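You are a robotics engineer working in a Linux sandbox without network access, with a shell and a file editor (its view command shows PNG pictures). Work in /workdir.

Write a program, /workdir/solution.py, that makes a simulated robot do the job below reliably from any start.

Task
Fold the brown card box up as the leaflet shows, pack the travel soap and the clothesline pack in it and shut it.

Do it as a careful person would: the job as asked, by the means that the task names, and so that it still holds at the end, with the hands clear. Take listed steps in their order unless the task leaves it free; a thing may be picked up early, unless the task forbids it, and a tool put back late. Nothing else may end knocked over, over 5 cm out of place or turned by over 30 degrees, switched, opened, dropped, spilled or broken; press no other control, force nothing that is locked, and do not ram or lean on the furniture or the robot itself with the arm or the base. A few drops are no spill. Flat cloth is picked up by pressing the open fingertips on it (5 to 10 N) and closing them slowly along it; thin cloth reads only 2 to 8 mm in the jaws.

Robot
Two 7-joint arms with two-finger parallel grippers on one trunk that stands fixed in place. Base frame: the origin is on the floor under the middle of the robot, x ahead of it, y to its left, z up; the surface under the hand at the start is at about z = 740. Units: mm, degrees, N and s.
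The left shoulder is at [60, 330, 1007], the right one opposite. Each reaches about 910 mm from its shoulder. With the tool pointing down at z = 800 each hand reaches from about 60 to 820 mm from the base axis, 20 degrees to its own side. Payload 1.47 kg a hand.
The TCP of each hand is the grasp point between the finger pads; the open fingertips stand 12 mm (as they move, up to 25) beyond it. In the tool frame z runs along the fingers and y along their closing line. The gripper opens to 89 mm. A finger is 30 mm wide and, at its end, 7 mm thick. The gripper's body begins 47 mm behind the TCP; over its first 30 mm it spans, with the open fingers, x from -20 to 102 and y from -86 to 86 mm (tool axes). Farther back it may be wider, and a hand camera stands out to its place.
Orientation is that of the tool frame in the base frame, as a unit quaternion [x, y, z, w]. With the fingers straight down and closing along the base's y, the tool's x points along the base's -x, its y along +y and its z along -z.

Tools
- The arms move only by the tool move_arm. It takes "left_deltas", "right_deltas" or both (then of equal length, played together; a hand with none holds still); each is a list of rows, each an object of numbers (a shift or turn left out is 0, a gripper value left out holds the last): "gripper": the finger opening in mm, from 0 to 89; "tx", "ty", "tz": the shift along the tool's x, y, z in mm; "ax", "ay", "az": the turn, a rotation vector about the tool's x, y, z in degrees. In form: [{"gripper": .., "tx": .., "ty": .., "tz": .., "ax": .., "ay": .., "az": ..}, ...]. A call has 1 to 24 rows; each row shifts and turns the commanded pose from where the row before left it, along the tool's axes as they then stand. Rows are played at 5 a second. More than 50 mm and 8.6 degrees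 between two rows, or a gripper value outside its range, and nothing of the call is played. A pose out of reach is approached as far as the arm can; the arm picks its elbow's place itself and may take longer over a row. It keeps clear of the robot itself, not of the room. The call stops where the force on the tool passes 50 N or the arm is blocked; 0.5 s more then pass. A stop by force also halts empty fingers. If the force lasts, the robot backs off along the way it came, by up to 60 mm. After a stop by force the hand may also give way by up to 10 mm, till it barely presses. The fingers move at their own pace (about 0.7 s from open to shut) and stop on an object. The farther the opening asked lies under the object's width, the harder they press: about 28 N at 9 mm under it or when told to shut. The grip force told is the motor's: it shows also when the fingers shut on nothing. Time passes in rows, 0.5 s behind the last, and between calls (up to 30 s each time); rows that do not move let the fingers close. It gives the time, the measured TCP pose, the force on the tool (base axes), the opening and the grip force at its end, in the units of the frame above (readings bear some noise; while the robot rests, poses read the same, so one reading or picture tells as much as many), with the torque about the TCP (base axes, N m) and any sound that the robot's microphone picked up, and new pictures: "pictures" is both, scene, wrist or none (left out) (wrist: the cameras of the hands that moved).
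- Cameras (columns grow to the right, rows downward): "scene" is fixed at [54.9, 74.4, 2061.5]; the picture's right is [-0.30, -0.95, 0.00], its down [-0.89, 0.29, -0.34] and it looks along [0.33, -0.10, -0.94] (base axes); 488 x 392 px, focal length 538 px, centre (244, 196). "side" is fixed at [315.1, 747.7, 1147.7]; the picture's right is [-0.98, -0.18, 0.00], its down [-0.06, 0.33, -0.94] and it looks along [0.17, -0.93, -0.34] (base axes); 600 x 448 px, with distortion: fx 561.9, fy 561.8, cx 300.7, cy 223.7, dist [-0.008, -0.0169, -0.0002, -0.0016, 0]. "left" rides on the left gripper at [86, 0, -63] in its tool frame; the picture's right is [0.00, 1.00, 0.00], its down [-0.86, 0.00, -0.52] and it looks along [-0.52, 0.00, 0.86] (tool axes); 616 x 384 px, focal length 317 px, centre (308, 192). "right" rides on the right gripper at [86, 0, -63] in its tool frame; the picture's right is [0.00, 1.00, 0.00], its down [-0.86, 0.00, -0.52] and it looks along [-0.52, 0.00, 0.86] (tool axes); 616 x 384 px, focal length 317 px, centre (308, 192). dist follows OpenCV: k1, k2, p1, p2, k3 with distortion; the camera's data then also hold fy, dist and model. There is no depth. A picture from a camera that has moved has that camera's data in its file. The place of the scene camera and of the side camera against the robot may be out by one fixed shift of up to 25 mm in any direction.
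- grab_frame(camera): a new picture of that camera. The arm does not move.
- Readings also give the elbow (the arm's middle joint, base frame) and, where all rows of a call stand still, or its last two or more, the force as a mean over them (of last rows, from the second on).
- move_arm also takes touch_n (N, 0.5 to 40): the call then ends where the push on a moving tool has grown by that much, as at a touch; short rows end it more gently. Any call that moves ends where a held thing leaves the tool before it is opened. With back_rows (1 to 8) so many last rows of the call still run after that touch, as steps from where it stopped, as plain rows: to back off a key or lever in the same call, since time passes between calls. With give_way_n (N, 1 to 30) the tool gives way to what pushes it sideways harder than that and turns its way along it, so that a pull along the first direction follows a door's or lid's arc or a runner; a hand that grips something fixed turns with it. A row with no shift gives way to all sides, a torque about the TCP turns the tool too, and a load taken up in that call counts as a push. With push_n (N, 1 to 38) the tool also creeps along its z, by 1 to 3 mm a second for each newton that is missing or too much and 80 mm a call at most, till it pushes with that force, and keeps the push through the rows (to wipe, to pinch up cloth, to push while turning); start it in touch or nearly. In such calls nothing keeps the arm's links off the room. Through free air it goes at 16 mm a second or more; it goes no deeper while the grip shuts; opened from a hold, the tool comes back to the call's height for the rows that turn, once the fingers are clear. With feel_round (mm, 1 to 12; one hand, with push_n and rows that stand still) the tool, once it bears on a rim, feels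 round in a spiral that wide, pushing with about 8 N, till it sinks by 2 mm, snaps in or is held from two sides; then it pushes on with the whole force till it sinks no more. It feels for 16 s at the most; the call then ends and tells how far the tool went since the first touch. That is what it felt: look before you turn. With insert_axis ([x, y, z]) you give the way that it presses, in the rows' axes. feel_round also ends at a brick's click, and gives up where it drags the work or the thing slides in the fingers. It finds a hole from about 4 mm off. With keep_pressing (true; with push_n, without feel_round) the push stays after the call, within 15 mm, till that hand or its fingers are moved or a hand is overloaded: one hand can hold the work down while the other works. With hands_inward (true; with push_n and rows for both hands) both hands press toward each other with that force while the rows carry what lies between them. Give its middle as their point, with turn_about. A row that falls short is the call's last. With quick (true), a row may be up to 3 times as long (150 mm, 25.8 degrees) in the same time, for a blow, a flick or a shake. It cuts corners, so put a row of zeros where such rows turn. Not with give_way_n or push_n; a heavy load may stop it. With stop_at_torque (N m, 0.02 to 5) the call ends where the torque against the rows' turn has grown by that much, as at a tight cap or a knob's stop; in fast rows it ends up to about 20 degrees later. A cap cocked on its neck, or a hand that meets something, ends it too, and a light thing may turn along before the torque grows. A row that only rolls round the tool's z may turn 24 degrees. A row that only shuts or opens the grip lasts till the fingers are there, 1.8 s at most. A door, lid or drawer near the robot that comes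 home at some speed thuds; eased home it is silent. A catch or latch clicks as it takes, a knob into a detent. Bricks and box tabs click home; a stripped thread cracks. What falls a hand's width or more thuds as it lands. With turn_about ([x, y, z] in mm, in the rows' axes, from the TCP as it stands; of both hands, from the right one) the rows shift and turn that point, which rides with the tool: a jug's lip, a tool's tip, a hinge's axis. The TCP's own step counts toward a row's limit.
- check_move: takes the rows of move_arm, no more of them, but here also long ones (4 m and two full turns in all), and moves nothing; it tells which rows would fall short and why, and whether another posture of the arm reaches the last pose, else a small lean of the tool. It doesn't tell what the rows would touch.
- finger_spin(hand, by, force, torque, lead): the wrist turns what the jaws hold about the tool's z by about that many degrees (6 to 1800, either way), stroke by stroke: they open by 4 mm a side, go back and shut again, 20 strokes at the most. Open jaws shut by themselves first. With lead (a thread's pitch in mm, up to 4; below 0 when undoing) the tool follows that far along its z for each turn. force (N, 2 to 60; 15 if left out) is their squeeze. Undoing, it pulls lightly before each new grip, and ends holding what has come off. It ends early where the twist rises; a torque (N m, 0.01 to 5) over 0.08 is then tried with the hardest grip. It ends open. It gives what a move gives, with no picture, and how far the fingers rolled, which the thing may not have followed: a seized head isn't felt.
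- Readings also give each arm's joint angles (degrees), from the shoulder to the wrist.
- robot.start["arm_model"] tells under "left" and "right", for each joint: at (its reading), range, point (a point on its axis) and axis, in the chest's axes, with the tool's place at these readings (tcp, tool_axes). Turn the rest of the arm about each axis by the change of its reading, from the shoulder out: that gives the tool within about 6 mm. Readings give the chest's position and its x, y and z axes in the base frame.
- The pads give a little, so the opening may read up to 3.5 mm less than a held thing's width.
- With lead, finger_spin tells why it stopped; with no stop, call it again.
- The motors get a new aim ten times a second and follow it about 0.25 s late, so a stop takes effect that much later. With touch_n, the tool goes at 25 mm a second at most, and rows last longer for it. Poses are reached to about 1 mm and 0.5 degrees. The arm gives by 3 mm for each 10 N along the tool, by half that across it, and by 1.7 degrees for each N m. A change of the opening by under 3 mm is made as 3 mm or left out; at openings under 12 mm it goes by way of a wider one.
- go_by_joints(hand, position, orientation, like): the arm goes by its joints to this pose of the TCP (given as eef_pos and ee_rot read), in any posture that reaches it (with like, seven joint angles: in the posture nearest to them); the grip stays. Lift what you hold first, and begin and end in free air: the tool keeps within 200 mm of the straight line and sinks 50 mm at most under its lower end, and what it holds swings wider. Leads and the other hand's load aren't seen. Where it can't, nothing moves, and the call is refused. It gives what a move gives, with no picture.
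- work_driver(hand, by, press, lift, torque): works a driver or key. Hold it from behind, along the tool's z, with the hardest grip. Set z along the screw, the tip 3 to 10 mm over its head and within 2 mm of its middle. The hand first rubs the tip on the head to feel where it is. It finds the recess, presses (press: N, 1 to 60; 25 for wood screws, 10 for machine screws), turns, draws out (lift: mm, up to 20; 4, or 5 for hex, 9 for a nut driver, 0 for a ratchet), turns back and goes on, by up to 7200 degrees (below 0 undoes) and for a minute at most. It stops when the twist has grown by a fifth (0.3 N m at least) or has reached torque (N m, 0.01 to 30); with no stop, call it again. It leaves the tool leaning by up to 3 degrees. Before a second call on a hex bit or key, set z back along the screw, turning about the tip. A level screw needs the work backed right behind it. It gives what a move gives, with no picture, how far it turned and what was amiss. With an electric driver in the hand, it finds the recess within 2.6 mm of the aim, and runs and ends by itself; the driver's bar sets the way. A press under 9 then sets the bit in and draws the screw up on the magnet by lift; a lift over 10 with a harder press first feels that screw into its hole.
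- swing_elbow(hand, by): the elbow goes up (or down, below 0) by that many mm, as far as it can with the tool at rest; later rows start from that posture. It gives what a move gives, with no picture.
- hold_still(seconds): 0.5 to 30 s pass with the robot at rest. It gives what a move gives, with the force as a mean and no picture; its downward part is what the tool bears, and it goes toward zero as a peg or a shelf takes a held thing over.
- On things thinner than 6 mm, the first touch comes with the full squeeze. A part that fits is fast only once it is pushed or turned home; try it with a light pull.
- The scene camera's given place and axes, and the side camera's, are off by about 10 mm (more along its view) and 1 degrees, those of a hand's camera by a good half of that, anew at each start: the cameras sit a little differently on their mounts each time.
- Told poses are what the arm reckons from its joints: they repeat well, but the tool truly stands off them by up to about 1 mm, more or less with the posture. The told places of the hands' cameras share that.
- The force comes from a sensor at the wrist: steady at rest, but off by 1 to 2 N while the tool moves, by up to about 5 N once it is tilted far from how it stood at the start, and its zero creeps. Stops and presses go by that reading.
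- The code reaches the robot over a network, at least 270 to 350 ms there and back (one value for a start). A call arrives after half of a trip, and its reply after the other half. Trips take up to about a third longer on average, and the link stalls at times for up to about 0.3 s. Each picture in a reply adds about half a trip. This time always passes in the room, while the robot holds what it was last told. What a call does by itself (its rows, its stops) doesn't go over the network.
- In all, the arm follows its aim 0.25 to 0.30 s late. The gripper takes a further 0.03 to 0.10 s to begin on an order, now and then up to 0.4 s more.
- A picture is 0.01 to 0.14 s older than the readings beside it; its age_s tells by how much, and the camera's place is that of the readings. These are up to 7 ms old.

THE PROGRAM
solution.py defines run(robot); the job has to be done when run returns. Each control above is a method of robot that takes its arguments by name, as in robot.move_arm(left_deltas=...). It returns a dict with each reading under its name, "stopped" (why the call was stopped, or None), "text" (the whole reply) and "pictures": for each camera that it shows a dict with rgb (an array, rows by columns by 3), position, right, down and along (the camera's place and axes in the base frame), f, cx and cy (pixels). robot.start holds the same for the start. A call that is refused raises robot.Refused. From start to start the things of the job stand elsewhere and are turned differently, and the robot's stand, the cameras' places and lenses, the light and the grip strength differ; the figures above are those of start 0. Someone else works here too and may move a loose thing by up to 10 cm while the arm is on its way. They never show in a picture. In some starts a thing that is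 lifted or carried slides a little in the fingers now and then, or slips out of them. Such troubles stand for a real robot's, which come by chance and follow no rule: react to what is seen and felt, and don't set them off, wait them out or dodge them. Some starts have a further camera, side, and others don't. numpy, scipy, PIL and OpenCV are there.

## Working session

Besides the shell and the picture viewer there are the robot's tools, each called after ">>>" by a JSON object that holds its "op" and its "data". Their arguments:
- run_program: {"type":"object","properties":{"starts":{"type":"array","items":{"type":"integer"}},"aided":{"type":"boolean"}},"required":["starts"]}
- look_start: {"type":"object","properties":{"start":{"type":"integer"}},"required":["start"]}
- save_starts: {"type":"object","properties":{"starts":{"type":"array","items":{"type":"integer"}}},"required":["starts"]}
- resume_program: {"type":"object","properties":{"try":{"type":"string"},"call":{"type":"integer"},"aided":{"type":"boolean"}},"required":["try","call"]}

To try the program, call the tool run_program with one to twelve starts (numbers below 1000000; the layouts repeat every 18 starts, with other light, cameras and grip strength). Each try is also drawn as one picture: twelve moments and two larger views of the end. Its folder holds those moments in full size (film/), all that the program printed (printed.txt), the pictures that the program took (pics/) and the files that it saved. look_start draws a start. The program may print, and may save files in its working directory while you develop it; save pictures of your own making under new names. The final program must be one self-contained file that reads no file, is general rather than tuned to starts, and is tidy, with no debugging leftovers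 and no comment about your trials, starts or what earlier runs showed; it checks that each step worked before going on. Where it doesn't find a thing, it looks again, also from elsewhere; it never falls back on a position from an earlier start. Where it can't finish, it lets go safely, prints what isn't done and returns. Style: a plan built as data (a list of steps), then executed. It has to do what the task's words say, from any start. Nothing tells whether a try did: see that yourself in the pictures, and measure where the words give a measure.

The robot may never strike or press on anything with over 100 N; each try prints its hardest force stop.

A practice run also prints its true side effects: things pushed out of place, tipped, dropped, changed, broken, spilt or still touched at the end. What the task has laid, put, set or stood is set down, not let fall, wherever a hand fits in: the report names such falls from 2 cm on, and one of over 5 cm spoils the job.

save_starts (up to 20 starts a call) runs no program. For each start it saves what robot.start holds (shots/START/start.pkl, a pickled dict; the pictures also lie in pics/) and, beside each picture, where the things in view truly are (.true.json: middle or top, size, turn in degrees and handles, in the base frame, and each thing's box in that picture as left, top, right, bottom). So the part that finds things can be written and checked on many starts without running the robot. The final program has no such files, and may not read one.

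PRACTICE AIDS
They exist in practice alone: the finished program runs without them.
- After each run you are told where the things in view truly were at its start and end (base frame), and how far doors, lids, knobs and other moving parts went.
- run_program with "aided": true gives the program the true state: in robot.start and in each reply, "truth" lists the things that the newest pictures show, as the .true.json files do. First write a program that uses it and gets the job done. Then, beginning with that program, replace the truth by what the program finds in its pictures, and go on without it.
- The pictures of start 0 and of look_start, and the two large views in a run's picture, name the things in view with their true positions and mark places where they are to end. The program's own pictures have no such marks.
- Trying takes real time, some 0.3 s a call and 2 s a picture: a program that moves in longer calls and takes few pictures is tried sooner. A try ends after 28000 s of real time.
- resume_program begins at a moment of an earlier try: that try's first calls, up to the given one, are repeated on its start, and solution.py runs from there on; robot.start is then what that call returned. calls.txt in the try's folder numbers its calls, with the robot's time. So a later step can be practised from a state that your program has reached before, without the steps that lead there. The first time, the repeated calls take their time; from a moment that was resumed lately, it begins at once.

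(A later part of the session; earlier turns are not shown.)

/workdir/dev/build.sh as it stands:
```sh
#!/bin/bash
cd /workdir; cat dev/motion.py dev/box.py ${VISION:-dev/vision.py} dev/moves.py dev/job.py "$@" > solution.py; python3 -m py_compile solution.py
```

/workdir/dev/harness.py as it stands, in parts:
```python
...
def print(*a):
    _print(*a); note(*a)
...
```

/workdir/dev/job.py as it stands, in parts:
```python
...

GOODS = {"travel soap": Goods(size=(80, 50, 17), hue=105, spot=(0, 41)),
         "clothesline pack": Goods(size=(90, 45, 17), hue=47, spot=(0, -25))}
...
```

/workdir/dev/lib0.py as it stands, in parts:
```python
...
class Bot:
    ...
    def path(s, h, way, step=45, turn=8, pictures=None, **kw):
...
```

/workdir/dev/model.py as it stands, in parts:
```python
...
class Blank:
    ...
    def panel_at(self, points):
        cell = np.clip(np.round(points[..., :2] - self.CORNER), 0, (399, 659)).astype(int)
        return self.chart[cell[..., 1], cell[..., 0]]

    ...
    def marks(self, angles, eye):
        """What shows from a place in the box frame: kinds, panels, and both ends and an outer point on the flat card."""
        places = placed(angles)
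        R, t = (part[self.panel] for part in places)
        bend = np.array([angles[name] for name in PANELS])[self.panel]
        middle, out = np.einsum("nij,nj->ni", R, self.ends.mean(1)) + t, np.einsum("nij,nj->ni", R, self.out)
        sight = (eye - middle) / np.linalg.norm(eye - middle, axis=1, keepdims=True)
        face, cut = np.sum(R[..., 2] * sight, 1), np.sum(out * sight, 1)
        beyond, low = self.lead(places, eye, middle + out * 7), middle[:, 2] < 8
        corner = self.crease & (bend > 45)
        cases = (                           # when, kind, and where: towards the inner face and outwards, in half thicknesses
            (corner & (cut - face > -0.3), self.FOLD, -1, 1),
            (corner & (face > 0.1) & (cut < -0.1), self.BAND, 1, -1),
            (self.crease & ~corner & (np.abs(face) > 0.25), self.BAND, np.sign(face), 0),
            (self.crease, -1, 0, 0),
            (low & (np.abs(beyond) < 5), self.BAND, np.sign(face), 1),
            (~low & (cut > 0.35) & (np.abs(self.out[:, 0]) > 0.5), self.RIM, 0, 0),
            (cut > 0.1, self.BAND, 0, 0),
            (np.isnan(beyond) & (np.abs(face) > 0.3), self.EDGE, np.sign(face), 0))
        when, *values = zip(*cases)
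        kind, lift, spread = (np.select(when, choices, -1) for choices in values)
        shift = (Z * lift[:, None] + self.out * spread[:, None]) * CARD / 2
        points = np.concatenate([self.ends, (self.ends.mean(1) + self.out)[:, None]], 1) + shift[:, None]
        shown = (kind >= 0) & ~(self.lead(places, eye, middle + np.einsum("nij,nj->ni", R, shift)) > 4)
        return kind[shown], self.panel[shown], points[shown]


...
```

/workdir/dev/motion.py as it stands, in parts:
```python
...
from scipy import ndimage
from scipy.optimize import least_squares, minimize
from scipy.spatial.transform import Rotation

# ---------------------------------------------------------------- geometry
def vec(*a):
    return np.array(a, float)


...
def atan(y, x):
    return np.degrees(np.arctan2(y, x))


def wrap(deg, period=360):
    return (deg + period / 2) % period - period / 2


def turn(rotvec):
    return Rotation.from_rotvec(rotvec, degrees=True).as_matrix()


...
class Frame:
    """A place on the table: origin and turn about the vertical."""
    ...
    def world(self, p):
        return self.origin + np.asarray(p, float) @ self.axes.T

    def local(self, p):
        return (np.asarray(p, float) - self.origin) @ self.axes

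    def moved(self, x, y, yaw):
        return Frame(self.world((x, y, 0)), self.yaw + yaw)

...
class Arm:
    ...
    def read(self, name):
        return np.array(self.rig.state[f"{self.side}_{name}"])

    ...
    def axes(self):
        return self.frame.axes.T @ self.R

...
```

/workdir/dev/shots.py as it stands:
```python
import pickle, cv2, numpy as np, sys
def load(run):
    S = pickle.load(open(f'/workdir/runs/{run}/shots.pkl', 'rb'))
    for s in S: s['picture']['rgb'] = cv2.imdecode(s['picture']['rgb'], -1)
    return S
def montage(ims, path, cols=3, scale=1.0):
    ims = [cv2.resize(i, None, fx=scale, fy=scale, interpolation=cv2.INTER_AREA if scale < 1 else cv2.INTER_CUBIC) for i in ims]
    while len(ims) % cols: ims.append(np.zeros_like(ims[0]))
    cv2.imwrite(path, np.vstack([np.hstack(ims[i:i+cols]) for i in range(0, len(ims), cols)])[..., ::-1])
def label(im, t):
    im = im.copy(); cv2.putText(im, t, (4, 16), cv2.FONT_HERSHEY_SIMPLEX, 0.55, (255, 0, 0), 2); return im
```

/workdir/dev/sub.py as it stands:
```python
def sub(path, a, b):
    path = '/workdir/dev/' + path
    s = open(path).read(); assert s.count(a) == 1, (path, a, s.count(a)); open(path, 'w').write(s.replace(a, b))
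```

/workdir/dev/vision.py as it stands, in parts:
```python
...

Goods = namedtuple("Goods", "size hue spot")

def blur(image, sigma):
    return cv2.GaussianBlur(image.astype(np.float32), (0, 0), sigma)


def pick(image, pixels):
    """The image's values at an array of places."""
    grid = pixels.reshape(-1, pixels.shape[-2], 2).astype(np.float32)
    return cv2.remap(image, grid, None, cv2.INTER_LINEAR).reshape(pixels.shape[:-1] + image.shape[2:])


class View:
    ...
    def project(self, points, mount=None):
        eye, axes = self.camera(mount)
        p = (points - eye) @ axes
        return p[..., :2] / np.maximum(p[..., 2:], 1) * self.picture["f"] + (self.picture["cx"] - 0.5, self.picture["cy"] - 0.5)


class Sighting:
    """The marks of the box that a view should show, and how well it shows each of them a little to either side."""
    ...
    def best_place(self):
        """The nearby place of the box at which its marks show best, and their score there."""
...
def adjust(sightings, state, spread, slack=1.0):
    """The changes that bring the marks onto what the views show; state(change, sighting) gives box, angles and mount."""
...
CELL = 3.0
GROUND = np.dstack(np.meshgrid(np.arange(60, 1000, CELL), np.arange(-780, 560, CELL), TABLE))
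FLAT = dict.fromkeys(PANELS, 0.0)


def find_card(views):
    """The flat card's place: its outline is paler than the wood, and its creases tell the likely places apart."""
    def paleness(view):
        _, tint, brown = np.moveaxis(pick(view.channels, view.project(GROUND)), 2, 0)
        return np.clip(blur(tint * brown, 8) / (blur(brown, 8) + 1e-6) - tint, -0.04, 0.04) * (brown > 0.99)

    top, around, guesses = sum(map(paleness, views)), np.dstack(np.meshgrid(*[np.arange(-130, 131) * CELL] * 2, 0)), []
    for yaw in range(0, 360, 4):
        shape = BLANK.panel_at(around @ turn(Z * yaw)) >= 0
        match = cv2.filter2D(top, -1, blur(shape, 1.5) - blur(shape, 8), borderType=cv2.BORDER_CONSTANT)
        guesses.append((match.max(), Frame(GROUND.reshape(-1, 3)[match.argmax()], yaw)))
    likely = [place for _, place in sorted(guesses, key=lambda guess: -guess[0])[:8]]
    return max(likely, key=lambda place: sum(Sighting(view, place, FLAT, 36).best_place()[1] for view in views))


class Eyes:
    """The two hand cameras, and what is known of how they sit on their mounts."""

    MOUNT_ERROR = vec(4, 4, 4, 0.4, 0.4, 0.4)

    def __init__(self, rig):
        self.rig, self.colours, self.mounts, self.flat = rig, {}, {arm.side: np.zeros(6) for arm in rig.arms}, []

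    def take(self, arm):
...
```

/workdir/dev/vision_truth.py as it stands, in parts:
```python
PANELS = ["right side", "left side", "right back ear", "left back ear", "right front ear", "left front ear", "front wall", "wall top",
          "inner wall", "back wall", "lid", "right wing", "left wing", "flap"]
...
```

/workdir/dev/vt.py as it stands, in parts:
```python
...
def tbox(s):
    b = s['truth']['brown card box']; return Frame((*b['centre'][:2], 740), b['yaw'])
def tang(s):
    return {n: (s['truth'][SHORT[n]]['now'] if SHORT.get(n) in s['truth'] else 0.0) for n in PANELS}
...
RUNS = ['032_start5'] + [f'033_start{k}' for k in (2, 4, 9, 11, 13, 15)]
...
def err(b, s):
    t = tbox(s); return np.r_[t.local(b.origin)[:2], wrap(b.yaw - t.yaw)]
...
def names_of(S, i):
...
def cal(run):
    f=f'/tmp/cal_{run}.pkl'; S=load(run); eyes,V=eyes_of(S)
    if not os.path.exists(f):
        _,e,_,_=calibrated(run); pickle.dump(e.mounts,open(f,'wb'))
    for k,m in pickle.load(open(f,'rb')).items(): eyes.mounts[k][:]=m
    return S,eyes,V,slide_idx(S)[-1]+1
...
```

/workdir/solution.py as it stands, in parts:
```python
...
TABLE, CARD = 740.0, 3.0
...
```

View /workdir/view/a.png

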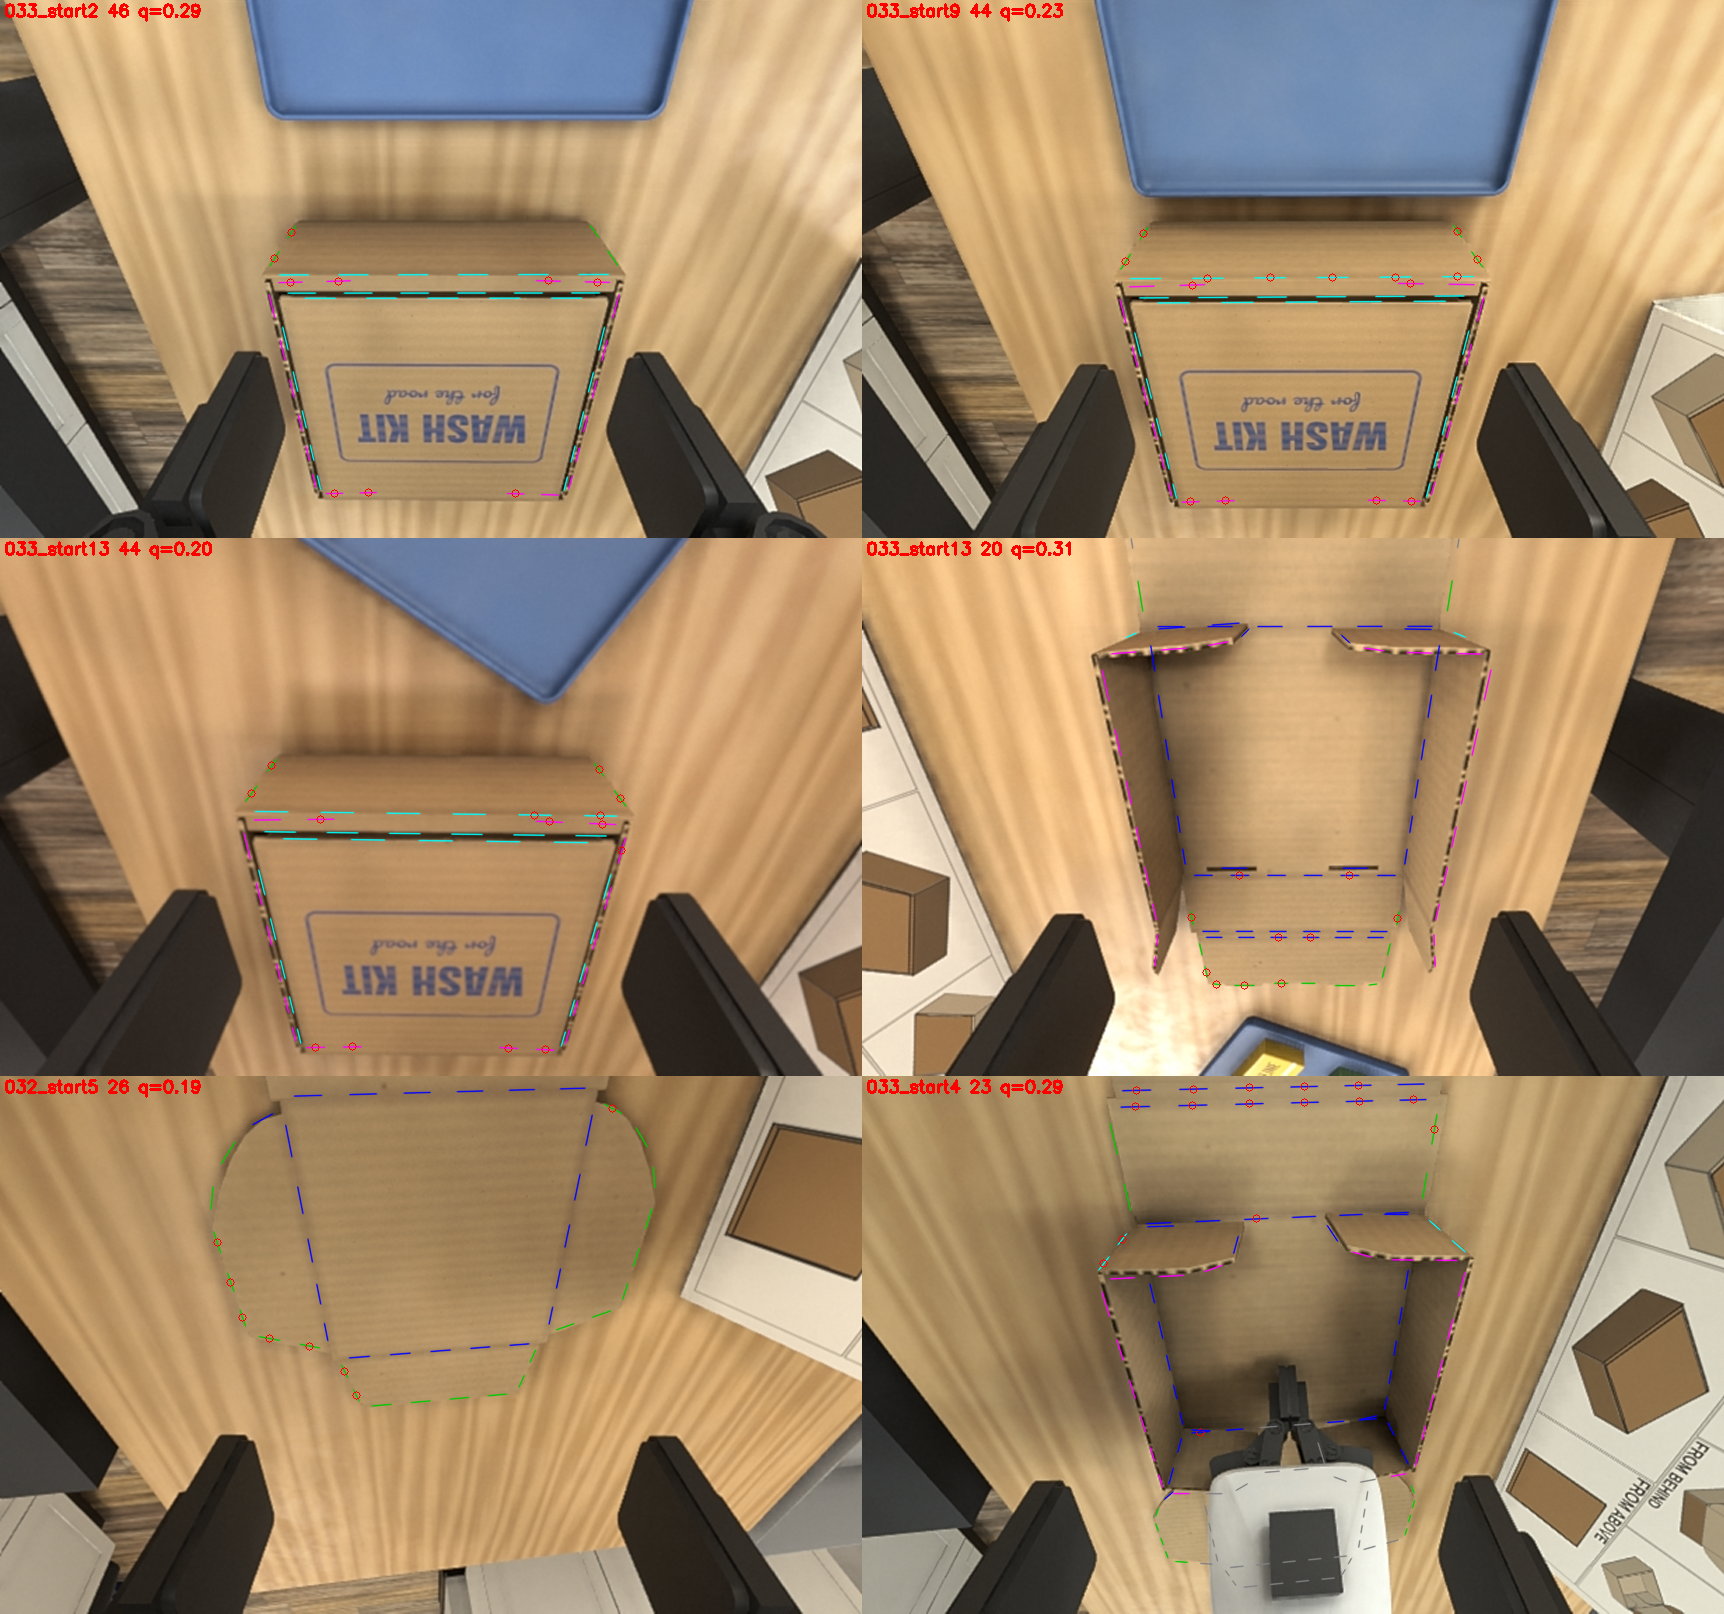

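```bash
cd /workdir && python3 - <<'E'
import sys; sys.path.insert(0,'dev')
from sub import sub
sub('model.py','R, shift)) > 4)','R, shift)) > np.where(kind == self.RIM, 0, 4))')
E
cat > /tmp/f.py <<'E'
exec(open('/workdir/dev/vt.py').read())
np.set_printoptions(precision=2)
from multiprocessing import Pool
cv2.setNumThreads(1)
def one(run):
    S, eyes, V, first = cal(run); E={'left':[],'right':[]}; sights=[]
    out=[]
    for i in list(range(first-6, len(S))):
        s=S[i]
        if i>=first and names_of(S,i) is None: continue
        a=tang(s); b=tbox(s)
        if s['truth']['brown card box']['tilt']>1 or a['lid']>3: continue
        for sl in (5,3): b=b.moved(*adjust([Sighting(V[i],b,a,sl)],lambda c,_:(b.moved(*c),a),vec(4,4,2)))
        if i<first: out.append(f"{s['side'][0]}{err(b,s)[:2]}")
        else: E[s['side']].append(err(b,s))
    return f"{run} f={V[0].picture['f']:.1f},{V[1].picture['f']:.1f} cal "+' '.join(out)+'\n'+''.join(f"      {k} {np.mean(v,0)} sd {np.std(v,0)} mount {eyes.mounts[k]}\n" for k,v in E.items())
with Pool(2) as p: print(''.join(p.map(one, RUNS)))
E
OMP_NUM_THREADS=1 python3 /tmp/f.py 2>&1 | grep -v Warn
```

```text
032_start5 f=316.9,316.9 cal l[-0.93 -0.16] r[-1.22  0.6 ] l[-1.18 -0.28] r[-0.96  0.95] l[-0.93 -0.05] r[-0.92  1.23]
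      left [-0.85  0.48  0.22] sd [0.49 0.53 0.16] mount [-3.68  3.39 -1.02  0.17 -0.08 -0.28]
      right [-0.87  0.49  0.26] sd [0.45 0.71 0.18] mount [-2.32  7.07 -6.59 -0.05  0.44 -0.46]
033_start2 f=316.9,316.9 cal l[0.59 0.37] r[0.74 0.46] l[ 0.81 -0.07] r[0.57 0.4 ] l[ 0.62 -0.21] r[0.8  0.27]
      left [-0.07  0.08 -0.17] sd [0.3  0.38 0.2 ] mount [-2.94  2.41 -8.12 -0.26 -0.41  0.22]
      right [ 1.08 -0.14 -0.18] sd [0.34 0.42 0.22] mount [-2.33 -3.54 -7.45 -0.12 -0.63  0.86]
033_start4 f=316.9,316.9 cal l[-0.35 -1.88] r[-0.26 -0.88] l[-0.3  -1.91] r[-0.43 -1.09] l[-0.14 -2.09] r[-0.05 -0.98]
      left [-0.8  -1.38 -0.52] sd [0.24 0.63 0.34] mount [ 7.41 -6.75 -0.99  0.12 -0.07  0.84]
      right [-0.85 -1.21  0.2 ] sd [0.25 0.68 0.33] mount [-2.73  0.23  3.97  0.2   0.29 -0.14]
033_start9 f=316.9,316.9 cal l[ 0.28 -0.65] r[ 0.37 -0.24] l[ 0.31 -0.82] r[ 0.11 -0.63] l[ 0.28 -0.85] r[ 0.38 -0.67]
      left [-0.46 -0.28 -0.24] sd [0.3  0.58 0.18] mount [-2.39  0.08  0.14 -0.56 -0.22  0.42]
      right [ 0.29 -0.74 -0.15] sd [0.3  0.39 0.21] mount [-2.52 -5.57  3.33 -0.43  0.18  0.06]
033_start11 f=316.9,316.9 cal l[-0.66  0.63] r[-0.85  1.43] l[-0.78  0.55] r[-0.8   0.46] l[-0.79  0.64] r[-0.62  0.56]
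      left [-0.59  0.39 -0.07] sd [0.37 0.56 0.3 ] mount [-1.31  0.79 -1.41 -0.5   0.83  0.35]
      right [ 0.57  1.31 -0.05] sd [0.43 0.48 0.36] mount [ 1.94 -2.52 12.1  -0.19 -0.16  0.15]
033_start13 f=316.9,316.9 cal l[-0.46 -1.53] r[-0.55  0.01] l[-0.69 -1.36] r[-0.74 -0.97] l[-0.34 -1.34] r[-0.31 -0.74]
      left [-0.22 -0.44  0.52] sd [0.42 0.89 0.16] mount [-1.2   6.53 10.76  0.04  0.07 -0.63]
      right [-1.38 -0.8   0.52] sd [0.49 0.29 0.16] mount [ 1.08 -0.45  3.06  0.49 -0.24  0.25]
033_start15 f=316.9,316.9 cal l[-0.7  -1.61] r[-0.78 -1.14] l[-0.72 -1.76] r[-0.85 -1.35] l[-0.72 -1.69] r[-0.62 -1.29]
      left [-0.18 -0.9  -0.18] sd [0.39 0.8  0.33] mount [ 0.77  2.02  3.22 -0.16 -0.17 -0.14]
      right [-0.85 -1.16  0.33] sd [0.33 0.34 0.33] mount [-0.61 -1.84 10.88 -0.32  0.04 -0.31]
```

```bash
cd /workdir && cat > /tmp/g.py <<'E'
exec(open('/workdir/dev/vt.py').read())
np.set_printoptions(precision=2)
ims=[]; stats={}
for run in RUNS:
    S,eyes,V,first=cal(run)
    for i,s in enumerate(S):
        if not (i in (0,2) or (s['step'].startswith('pack') and s['side']=='left')): continue
        for n in ('travel soap','clothesline pack'):
            t=s['truth'][n]; f=Frame((*t['centre'][:2],t['foot_top_z'][1]),t['yaw'])
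            g=np.dstack(np.meshgrid(np.linspace(-.42,.42,12)*t['size'][0],np.linspace(-.4,.4,10)*t['size'][1],0))
            px=V[i].project(f.world(g))
            if px[...,1].max()>300 or px.min()<0 or px[...,0].max()>615: continue
            c=pick(V[i].colour.astype(np.float32),px).reshape(-1,3); m=np.median(c,0)
            stats.setdefault(n,[]).append((m[0]-m[1],m[1]-m[2],m[1]))
        if s['step'].startswith('pack') and run in('033_start2','033_start9','033_start13','033_start11') : ims.append(label(s['picture']['rgb'],f'{run} {i}'))
for n,a in stats.items():
    print(n,'R-G, G-B, G', len(a)); print(np.percentile(a,[0,5,25,50,75,95,100],axis=0).T)
print(S[0]['truth']['travel soap'], len(ims))
montage(ims[:25],'/workdir/view/a.png',5,0.58)
E
python3 /tmp/g.py
```

```text
travel soap R-G, G-B, G 37
[[-0.45 -0.44 -0.41 -0.39 -0.37 -0.35 -0.34]
 [-0.02  0.03  0.11  0.13  0.15  0.18  0.2 ]
 [-0.09 -0.08  0.01  0.11  0.21  0.3   0.45]]
clothesline pack R-G, G-B, G 40
[[-0.16 -0.14 -0.09 -0.04 -0.02  0.01  0.04]
 [-0.21  0.19  0.49  0.55  0.59  0.69  0.7 ]
 [ 0.05  0.12  0.24  0.31  0.4   0.5   0.54]]
{'name': 'travel soap', 'centre': [364.0, 26.0, 753.0], 'size': [80.0, 50.0, 17.0], 'yaw': -84.0, 'tilt': 0, 'foot_top_z': [745.0, 762.0]} 26
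```

View /workdir/view/a.png

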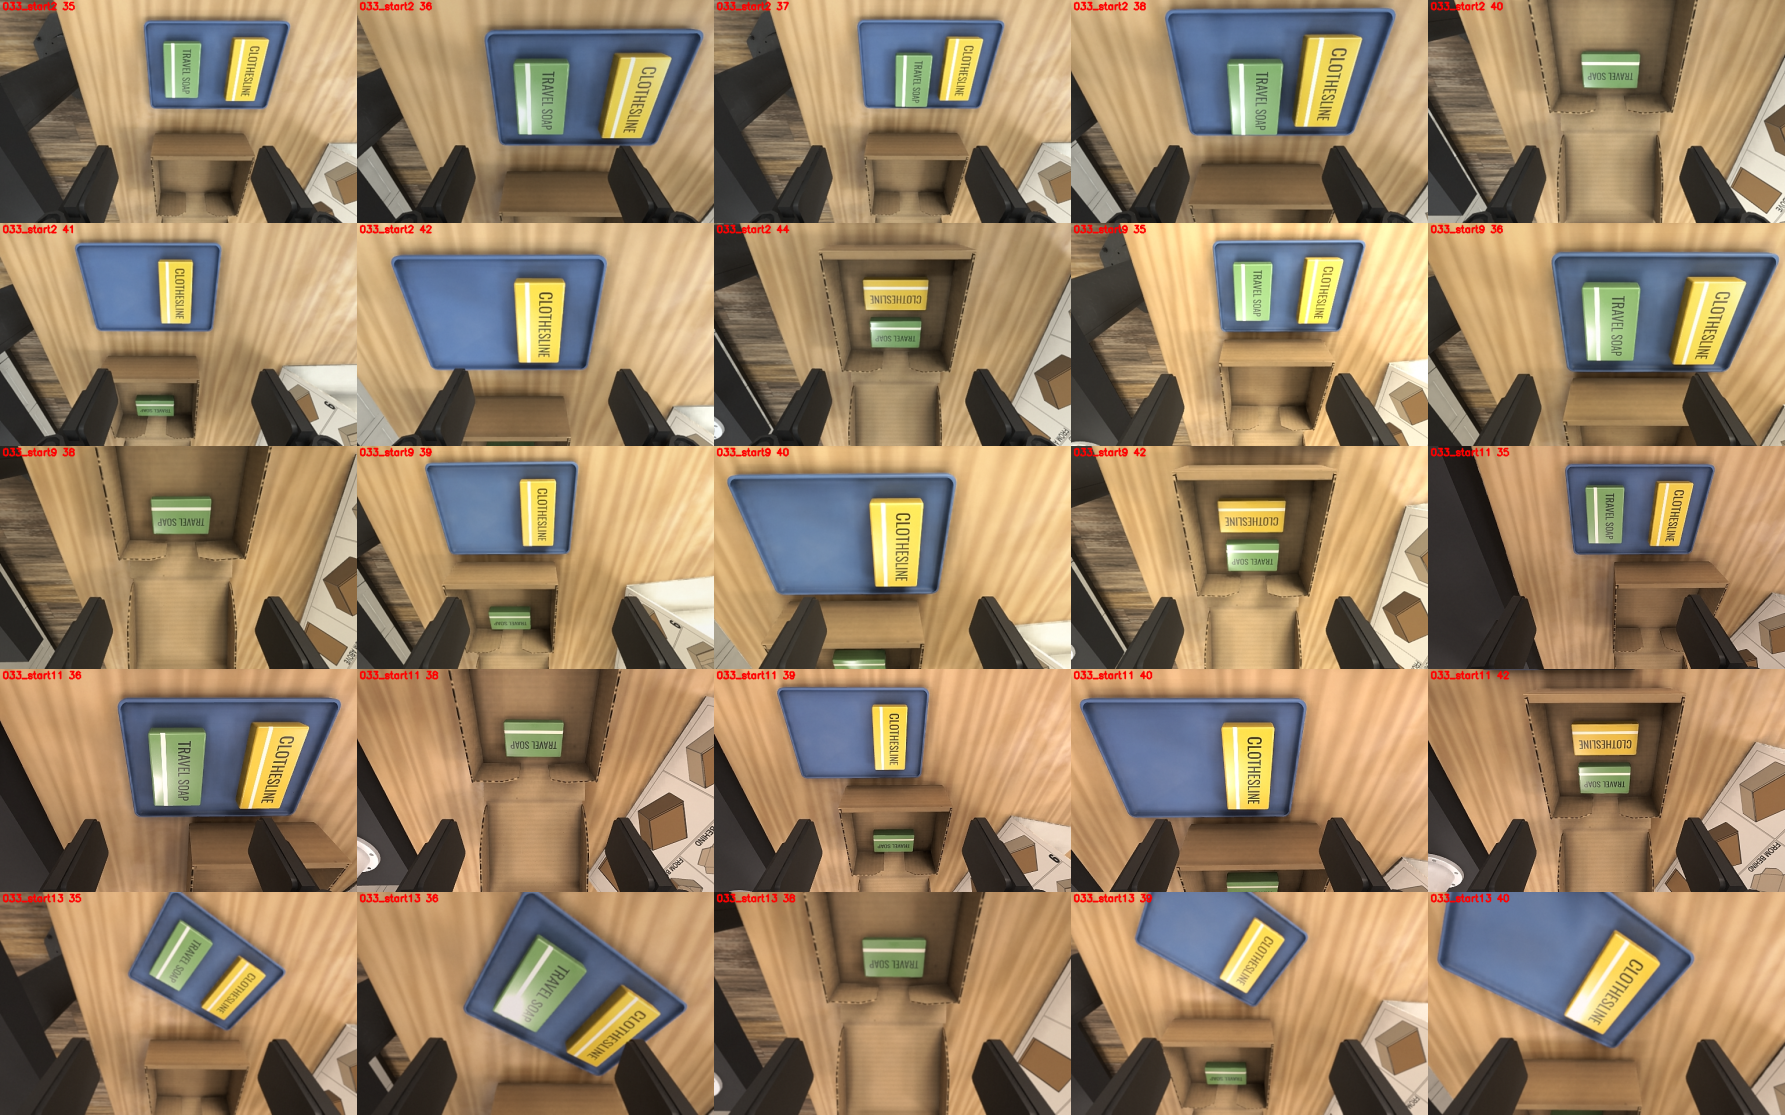

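```bash
cd /workdir && cat > /tmp/g.py <<'E'
exec(open('/workdir/dev/vt.py').read())
H={k:np.zeros((300,300)) for k in ('travel soap','clothesline pack','bg')}
for run in RUNS:
    S,eyes,V,first=cal(run)
    for i,s in enumerate(S):
        if not (i in (0,2) or (s['step'].startswith('pack') and s['side']=='left')): continue
        c=blur(V[i].colour,1); r,g=c[...,0]-c[...,1],c[...,1]-c[...,2]; bg=np.ones(r.shape,np.uint8)
        for n in ('travel soap','clothesline pack'):
            t=s['truth'][n]; f=Frame((*t['centre'][:2],t['foot_top_z'][0]),t['yaw'])
            P=np.array([(x*t['size'][0]/2,y*t['size'][1]/2,z) for x in(1,-1) for y in (1,-1) for z in (0,17)])
            m=np.zeros(r.shape,np.uint8); cv2.fillConvexPoly(m,cv2.convexHull(np.round(V[i].project(f.world(P))).astype(np.int32)),1)
            bg[cv2.dilate(m,np.ones((13,13)))>0]=0; m[260:]=0
            m=cv2.erode(m,np.ones((5,5)))>0
            H[n]+=np.histogram2d(g[m],r[m],300,[[-1,1.4],[-1,.5]])[0]
        m=bg>0; H['bg']+=np.histogram2d(g[m],r[m],300,[[-1,1.4],[-1,.5]])[0]
im=np.dstack([np.clip(np.log1p(H[k])/np.log(2000 if k=='bg' else 300),0,1)*255 for k in ('clothesline pack','travel soap','bg')]).astype(np.uint8)
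im=cv2.resize(im,None,fx=3,fy=3,interpolation=cv2.INTER_NEAREST)
for x in np.arange(-.8,.5,.2):
    u=int((x+1)/1.5*900); im[:,u]//=2; im[:,u]+=60; cv2.putText(im,f'{x:.1f}',(u,12),0,.45,(255,255,255))
for y in np.arange(-.8,1.4,.2):
    u=int((y+1)/2.4*900); im[u]//=2; im[u]+=60; cv2.putText(im,f'{y:.1f}',(0,u),0,.45,(255,255,255))
cv2.imwrite('/workdir/view/a.png',im[...,::-1])
E
python3 /tmp/g.py
```

```text
(no output)
```

View /workdir/view/a.png

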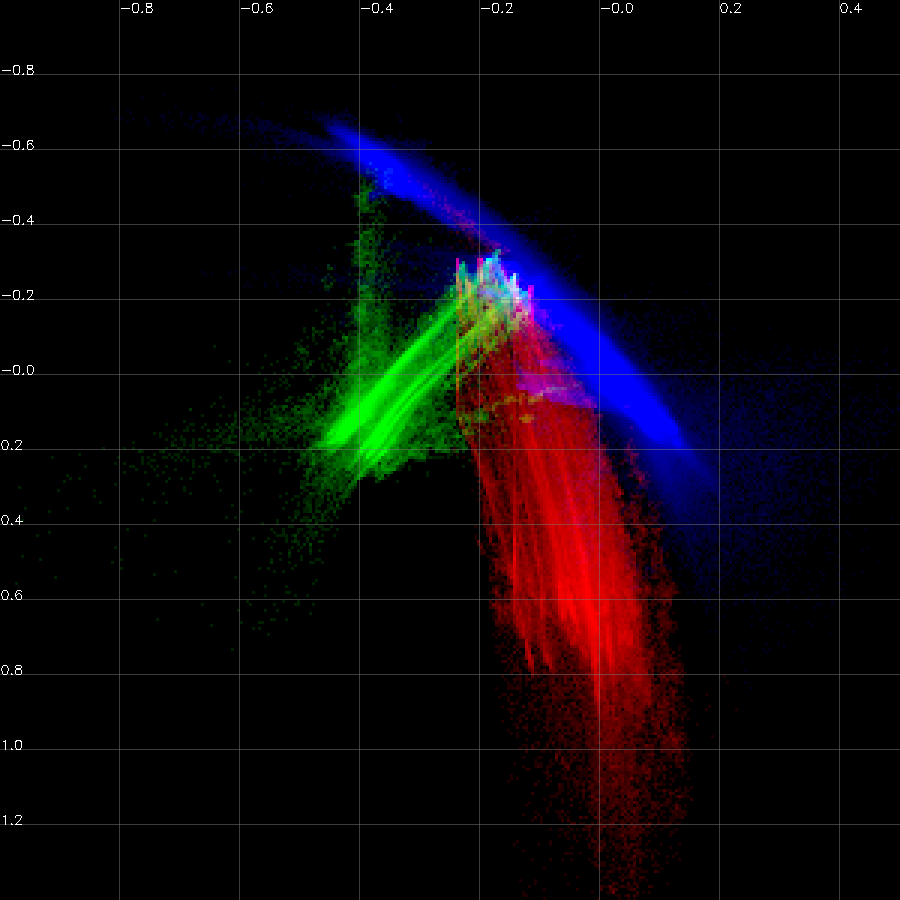

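```bash
cd /workdir && python3 - <<'E'
import sys; sys.path.insert(0,'dev')
from sub import sub
sub('vision.py','Goods = namedtuple("Goods", "size hue spot")','Goods = namedtuple("Goods", "size hues chroma spot")')
s=open('dev/vision.py').read()
a=s.index("def find_card"); b=s.index("class Eyes")
s=s[:a]+'''def matches(top, shape, reach, yaws):
    """Places where a flat shape, given as a test of points, stands out on a top view; the best come first."""
    steps, found = np.arange(-(reach // CELL), reach // CELL + 1) * CELL, []
    for yaw in yaws:
        inside = shape(np.dstack(np.meshgrid(steps, steps, 0)) @ turn(Z * yaw))
        match = cv2.filter2D(top, -1, blur(inside, 1.5) - blur(inside, 8), borderType=cv2.BORDER_CONSTANT)
        found.append((match.max(), Frame(GROUND.reshape(-1, 3)[match.argmax()], yaw)))
    return [place for _, place in sorted(found, key=lambda pair: -pair[0])]


def find_card(views):
    """The flat card's place: it is paler than the wood, and its creases tell the likely places apart."""
    def paleness(view):
        _, tint, brown = np.moveaxis(pick(view.channels, view.project(GROUND)), 2, 0)
        return np.clip(blur(tint * brown, 8) / (blur(brown, 8) + 1e-6) - tint, -0.04, 0.04) * (brown > 0.99)

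    likely = matches(sum(map(paleness, views)), lambda points: BLANK.panel_at(points) >= 0, 390, range(0, 360, 4))[:8]
    return max(likely, key=lambda place: sum(Sighting(view, place, FLAT, 36).best_place()[1] for view in views))


def corners(thing, goods):
    return thing.world(vec(*((x, y, z) for x in (-0.5, 0.5) for y in (-0.5, 0.5) for z in (0, 1))) * goods.size + Z * CARD)


def find_goods(view, goods):
    """The place of a pack that lies flat, x along its length, or None. White, as of its stripe or of glare, tells nothing."""
    red, green, blue = np.moveaxis(blur(view.colour - WHITE, 0.8), 2, 0)
    hue, chroma = atan(green - blue, red - green), np.hypot(green - blue, red - green)
    hued = (hue > goods.hues[0]) & (hue < goods.hues[1])
    own, other = hued & (chroma > goods.chroma), ~hued & (chroma > 0.12)
    top = pick(own.astype(np.float32), view.project(GROUND + Z * goods.size[2]))
    guess = matches(top, lambda points: np.all(np.abs(points) < vec(*goods.size) / 2, 2), 100, range(0, 180, 10))[0]
    outline = view.project(corners(guess, goods))
    pixels = np.argwhere(own | other)[::2, ::-1]
    pixels = pixels[np.all((pixels > outline.min(0) - 25) & (pixels < outline.max(0) + 25), 1)]
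    truly = own[pixels[:, 1], pixels[:, 0]]
    if truly.sum() < 100:
        return None

    def covered(change, soft):
        sides = ConvexHull(view.project(corners(guess.moved(*change), goods))).equations
        return np.clip(0.5 - np.max(pixels @ sides[:, :2].T + sides[:, 2], 1) / soft, 0, 1)

    change = np.zeros(3)
    for soft in (12, 3):
        change = least_squares(lambda c: covered(c, soft) - truly, change).x
    inside = covered(change, 3) > 0.5
    return guess.moved(*change) if np.sum(inside & truly) > 0.7 * np.sum(inside | truly) else None


class Table:
    """Where the table's top is bare, or bears nothing but the flat card."""

    def __init__(self, views):
        bare = sum(pick(view.brown * (view.light > -0.3), view.project(GROUND)) for view in views) > 0.5
        self.taken = ndimage.binary_opening(~bare, np.ones((4, 4))).astype(np.float32)

    def room(self, wish, xs, ys):
        """The place near a wished one where the box, its lid to the right, has so much room along its own axes."""
        (left, right), (front, back) = np.round(vec(xs, ys) / CELL).astype(int)
        overlap = cv2.boxFilter(self.taken, -1, (right - left, back - front), anchor=(right, back), normalize=False)
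        distance = np.linalg.norm(GROUND[..., :2] - wish, axis=2)
        return Frame(GROUND.reshape(-1, 3)[np.where(distance < 160, 3 * overlap + distance, np.inf).argmin()], 180)


'''+s[b:]
s=s.replace("FLAT = dict.fromkeys(PANELS, 0.0)\n","FLAT = dict.fromkeys(PANELS, 0.0)\nWHITE = vec(-0.18, 0, 0.25)\n")
open('dev/vision.py','w').write(s)
sub('motion.py','from scipy.optimize import least_squares, minimize\n','from scipy.optimize import least_squares\nfrom scipy.spatial import ConvexHull\n')
sub('job.py','hue=105,','hues=(103, 170), chroma=0.14,')
sub('job.py','hue=47,','hues=(70, 98), chroma=0.42,')
E
cat >> dev/vt.py <<'E'
exec(open('/workdir/dev/job.py').read().split('class Job')[0])
E
cat > /tmp/g.py <<'E'
exec(open('/workdir/dev/vt.py').read())
ims=[]
for run in RUNS:
    S,eyes,V,first=cal(run); out=[]
    for i,s in enumerate(S):
        if not (i in (0,2) or (s['step'].startswith('pack') and s['side']=='left')): continue
        for n in ('travel soap','clothesline pack'):
            t=s['truth'][n]; f=Frame((*t['centre'][:2],740),t['yaw'])
            px=V[i].project(corners(f,GOODS[n])); vis=not (px[:,1].max()>300 or px.min()<0 or px[:,0].max()>615)
            g=find_goods(V[i],GOODS[n])
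            if g: e=np.r_[f.local(g.origin)[:2],wrap(g.yaw-f.yaw,180)]
            if g is None and vis: out.append(f'{i}{n[0]}:NONE')
            elif g: out.append(f"{i}{n[0]}{'' if vis else '?'}:{e}")
    print(run,' '.join(out))
    T=Table(V[:4]); tr=S[3]['truth']['blue goods tray']
    a=T.room(vec(490,-150),(-185,200),(-250,380)); b=T.room(vec(450,-20),(-168,200),(-100,380))
    print('    tray',tr['centre'][:2],tr['yaw'],'room',a.origin[:2],b.origin[:2])
    im=np.dstack([255-T.taken*200]*3).astype(np.uint8)
    for fr,xs,ys,c in ((a,(-185,200),(-250,380),(255,0,0)),(b,(-168,200),(-100,380),(0,0,255))):
        P=fr.world([(x,y,0) for x,y in ((xs[0],ys[0]),(xs[0],ys[1]),(xs[1],ys[1]),(xs[1],ys[0]))])
        cv2.polylines(im,[np.round((P-GROUND[0,0])[:,:2]/CELL).astype(np.int32)],True,c)
    ims.append(im)
montage(ims,'/workdir/view/a.png',4,1.3)
E
python3 /tmp/g.py
```

```text
032_start5 0t:[-0.8 -0.1  0.1] 0c:[-1.8  1.5  0.1] 2t:[-0.  -2.4  0.5] 2c:[-1.3 -2.7  0.8] 34t:[ 1.9 -0.1  0.3] 34c:[2.2 0.6 0.2] 35t:[ 2.3 -0.6  0. ] 35c:[2.4 0.7 0.4] 37c:[-0.6  1.5  0.3] 38t:[1.6 0.3 0.3] 38c?:[-1.5  1.5  0.8] 39t:[1.8 0.6 0.2] 41t:[-0.5  0.6 -0.1] 41c:[-1.5  0.9  0.3]
    tray [410.0, 240.0] -90.0 room [ 444. -150.] [450. -21.]
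033_start2 0t:[ 1.2  2.2 -0.5] 0c:[ 0.6  4.2 -0.1] 2t:[-1.3 -0.5 -0.4] 2c:NONE 35t:[ 1.   0.3 -0.4] 35c:[ 2.8  2.  -0.2] 36t:[ 1.5  0.3 -0.4] 36c:[3. 2. 0.] 37t:[ 1.1  0.1 -0.4] 37c:[ 2.2  1.6 -0.4] 38t:[ 1.2  0.3 -0.4] 38c:[ 2.7  1.5 -0.5] 40t:[-0.6  1.6 -0.5] 41t?:[ 0.5  3.1 -2.4] 41c:[ 1.9 -0.1 -0.2] 42t?:[ 1.1 15.7  2.3] 42c:[ 2.3 -0.2 -0.3] 44t:[-0.3  1.4 -0.3] 44c:[-0.6  1.2 -0.4]
    tray [560.0, 190.0] -90.0 room [ 552. -150.] [552. -21.]
033_start4 0t:[-1.1  2.1 -0.5] 0c:[-1.   2.9 -0.1] 2t:[-2.3 -1.2  0.2] 2c:[-1.7 -1.3  0.4]
    tray [410.0, 40.0] -90.0 room [ 474. -276.] [ 450. -126.]
033_start9 0t:[ 0.9  2.2 -0.5] 0c:[ 0.1  4.3 -0.7] 2t:[-0.5 -0.8  0.4] 2c:[-1.1 -0.3 -0.7] 35t:[ 0.4  0.4 -0.3] 35c:[ 1.4  1.9 -0.1] 36t:[ 1.5  0.4 -0.4] 36c:[ 2.4  2.  -0. ] 38t:[-0.8  0.8 -0.3] 39t?:[-0.2  1.  -1.3] 39c:[ 1.6  0.5 -0. ] 40c:[ 1.9  0.8 -0.2] 42t:[-0.8  1.3 -0.3] 42c:[-0.8  1.1 -0.2]
    tray [560.0, 140.0] -90.0 room [ 552. -174.] [552. -24.]
033_start11 0t:[ 1.7  1.1 -0.1] 0c:[2.4 0.6 0.2] 2t:[ 1.1 -0.5 -1. ] 2c:[ 1.4 -0.9  0.5] 35t:[ 2.   0.5 -0.1] 35c:[2.2 1.2 0.2] 36t:[ 2.1  0.8 -0.1] 36c:[2.4 1.5 0.2] 38t:[-0.2  1.7 -0.3] 39t?:[ 0.   2.8 -0.6] 39c:[2.6 0.5 0. ] 40t?:[-0.6  5.5  0.4] 40c:[2.7 0.8 0. ] 42t:[-0.2  2.1  0.1] 42c:[-0.9  2.3 -0.2]
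    tray [410.0, 140.0] -90.0 room [ 426. -180.] [432. -30.]
033_start13 0t:[-2.6 -0.5  0.2] 0c:[-4.9  1.6 -0.4] 2t:[ 0.7 -3.4  0.1] 2c:[ 0.3 -3.7  0.1] 35t:[ 0.9 -0.2  0.1] 35c:[0.7 2.3 0.2] 36t:[ 1.2  0.  -0. ] 36c?:[1.  2.5 0. ] 38t:[0.4 0.6 0.3] 39t?:[-1.5  1.9 -0.9] 39c:[1.1 0.5 0.2] 40t?:[ 0.9 14.  -0.7] 40c:[1.5 0.6 0.1] 42t:[ 0.1  0.8 -0.1] 42c:[-0.4  1.5  0.1]
    tray [506.0, 201.0] -122.0 room [ 504. -150.] [504. -21.]
033_start15 0t:[-0.8  1.4 -0.1] 0c:[-0.5  2.4 -0.3] 2t:[-0.3 -0.7 -0.3] 2c:[-0.1  0.2 -0. ]
    tray [409.0, 31.0] -84.0 room [ 465. -291.] [ 450. -141.]
```

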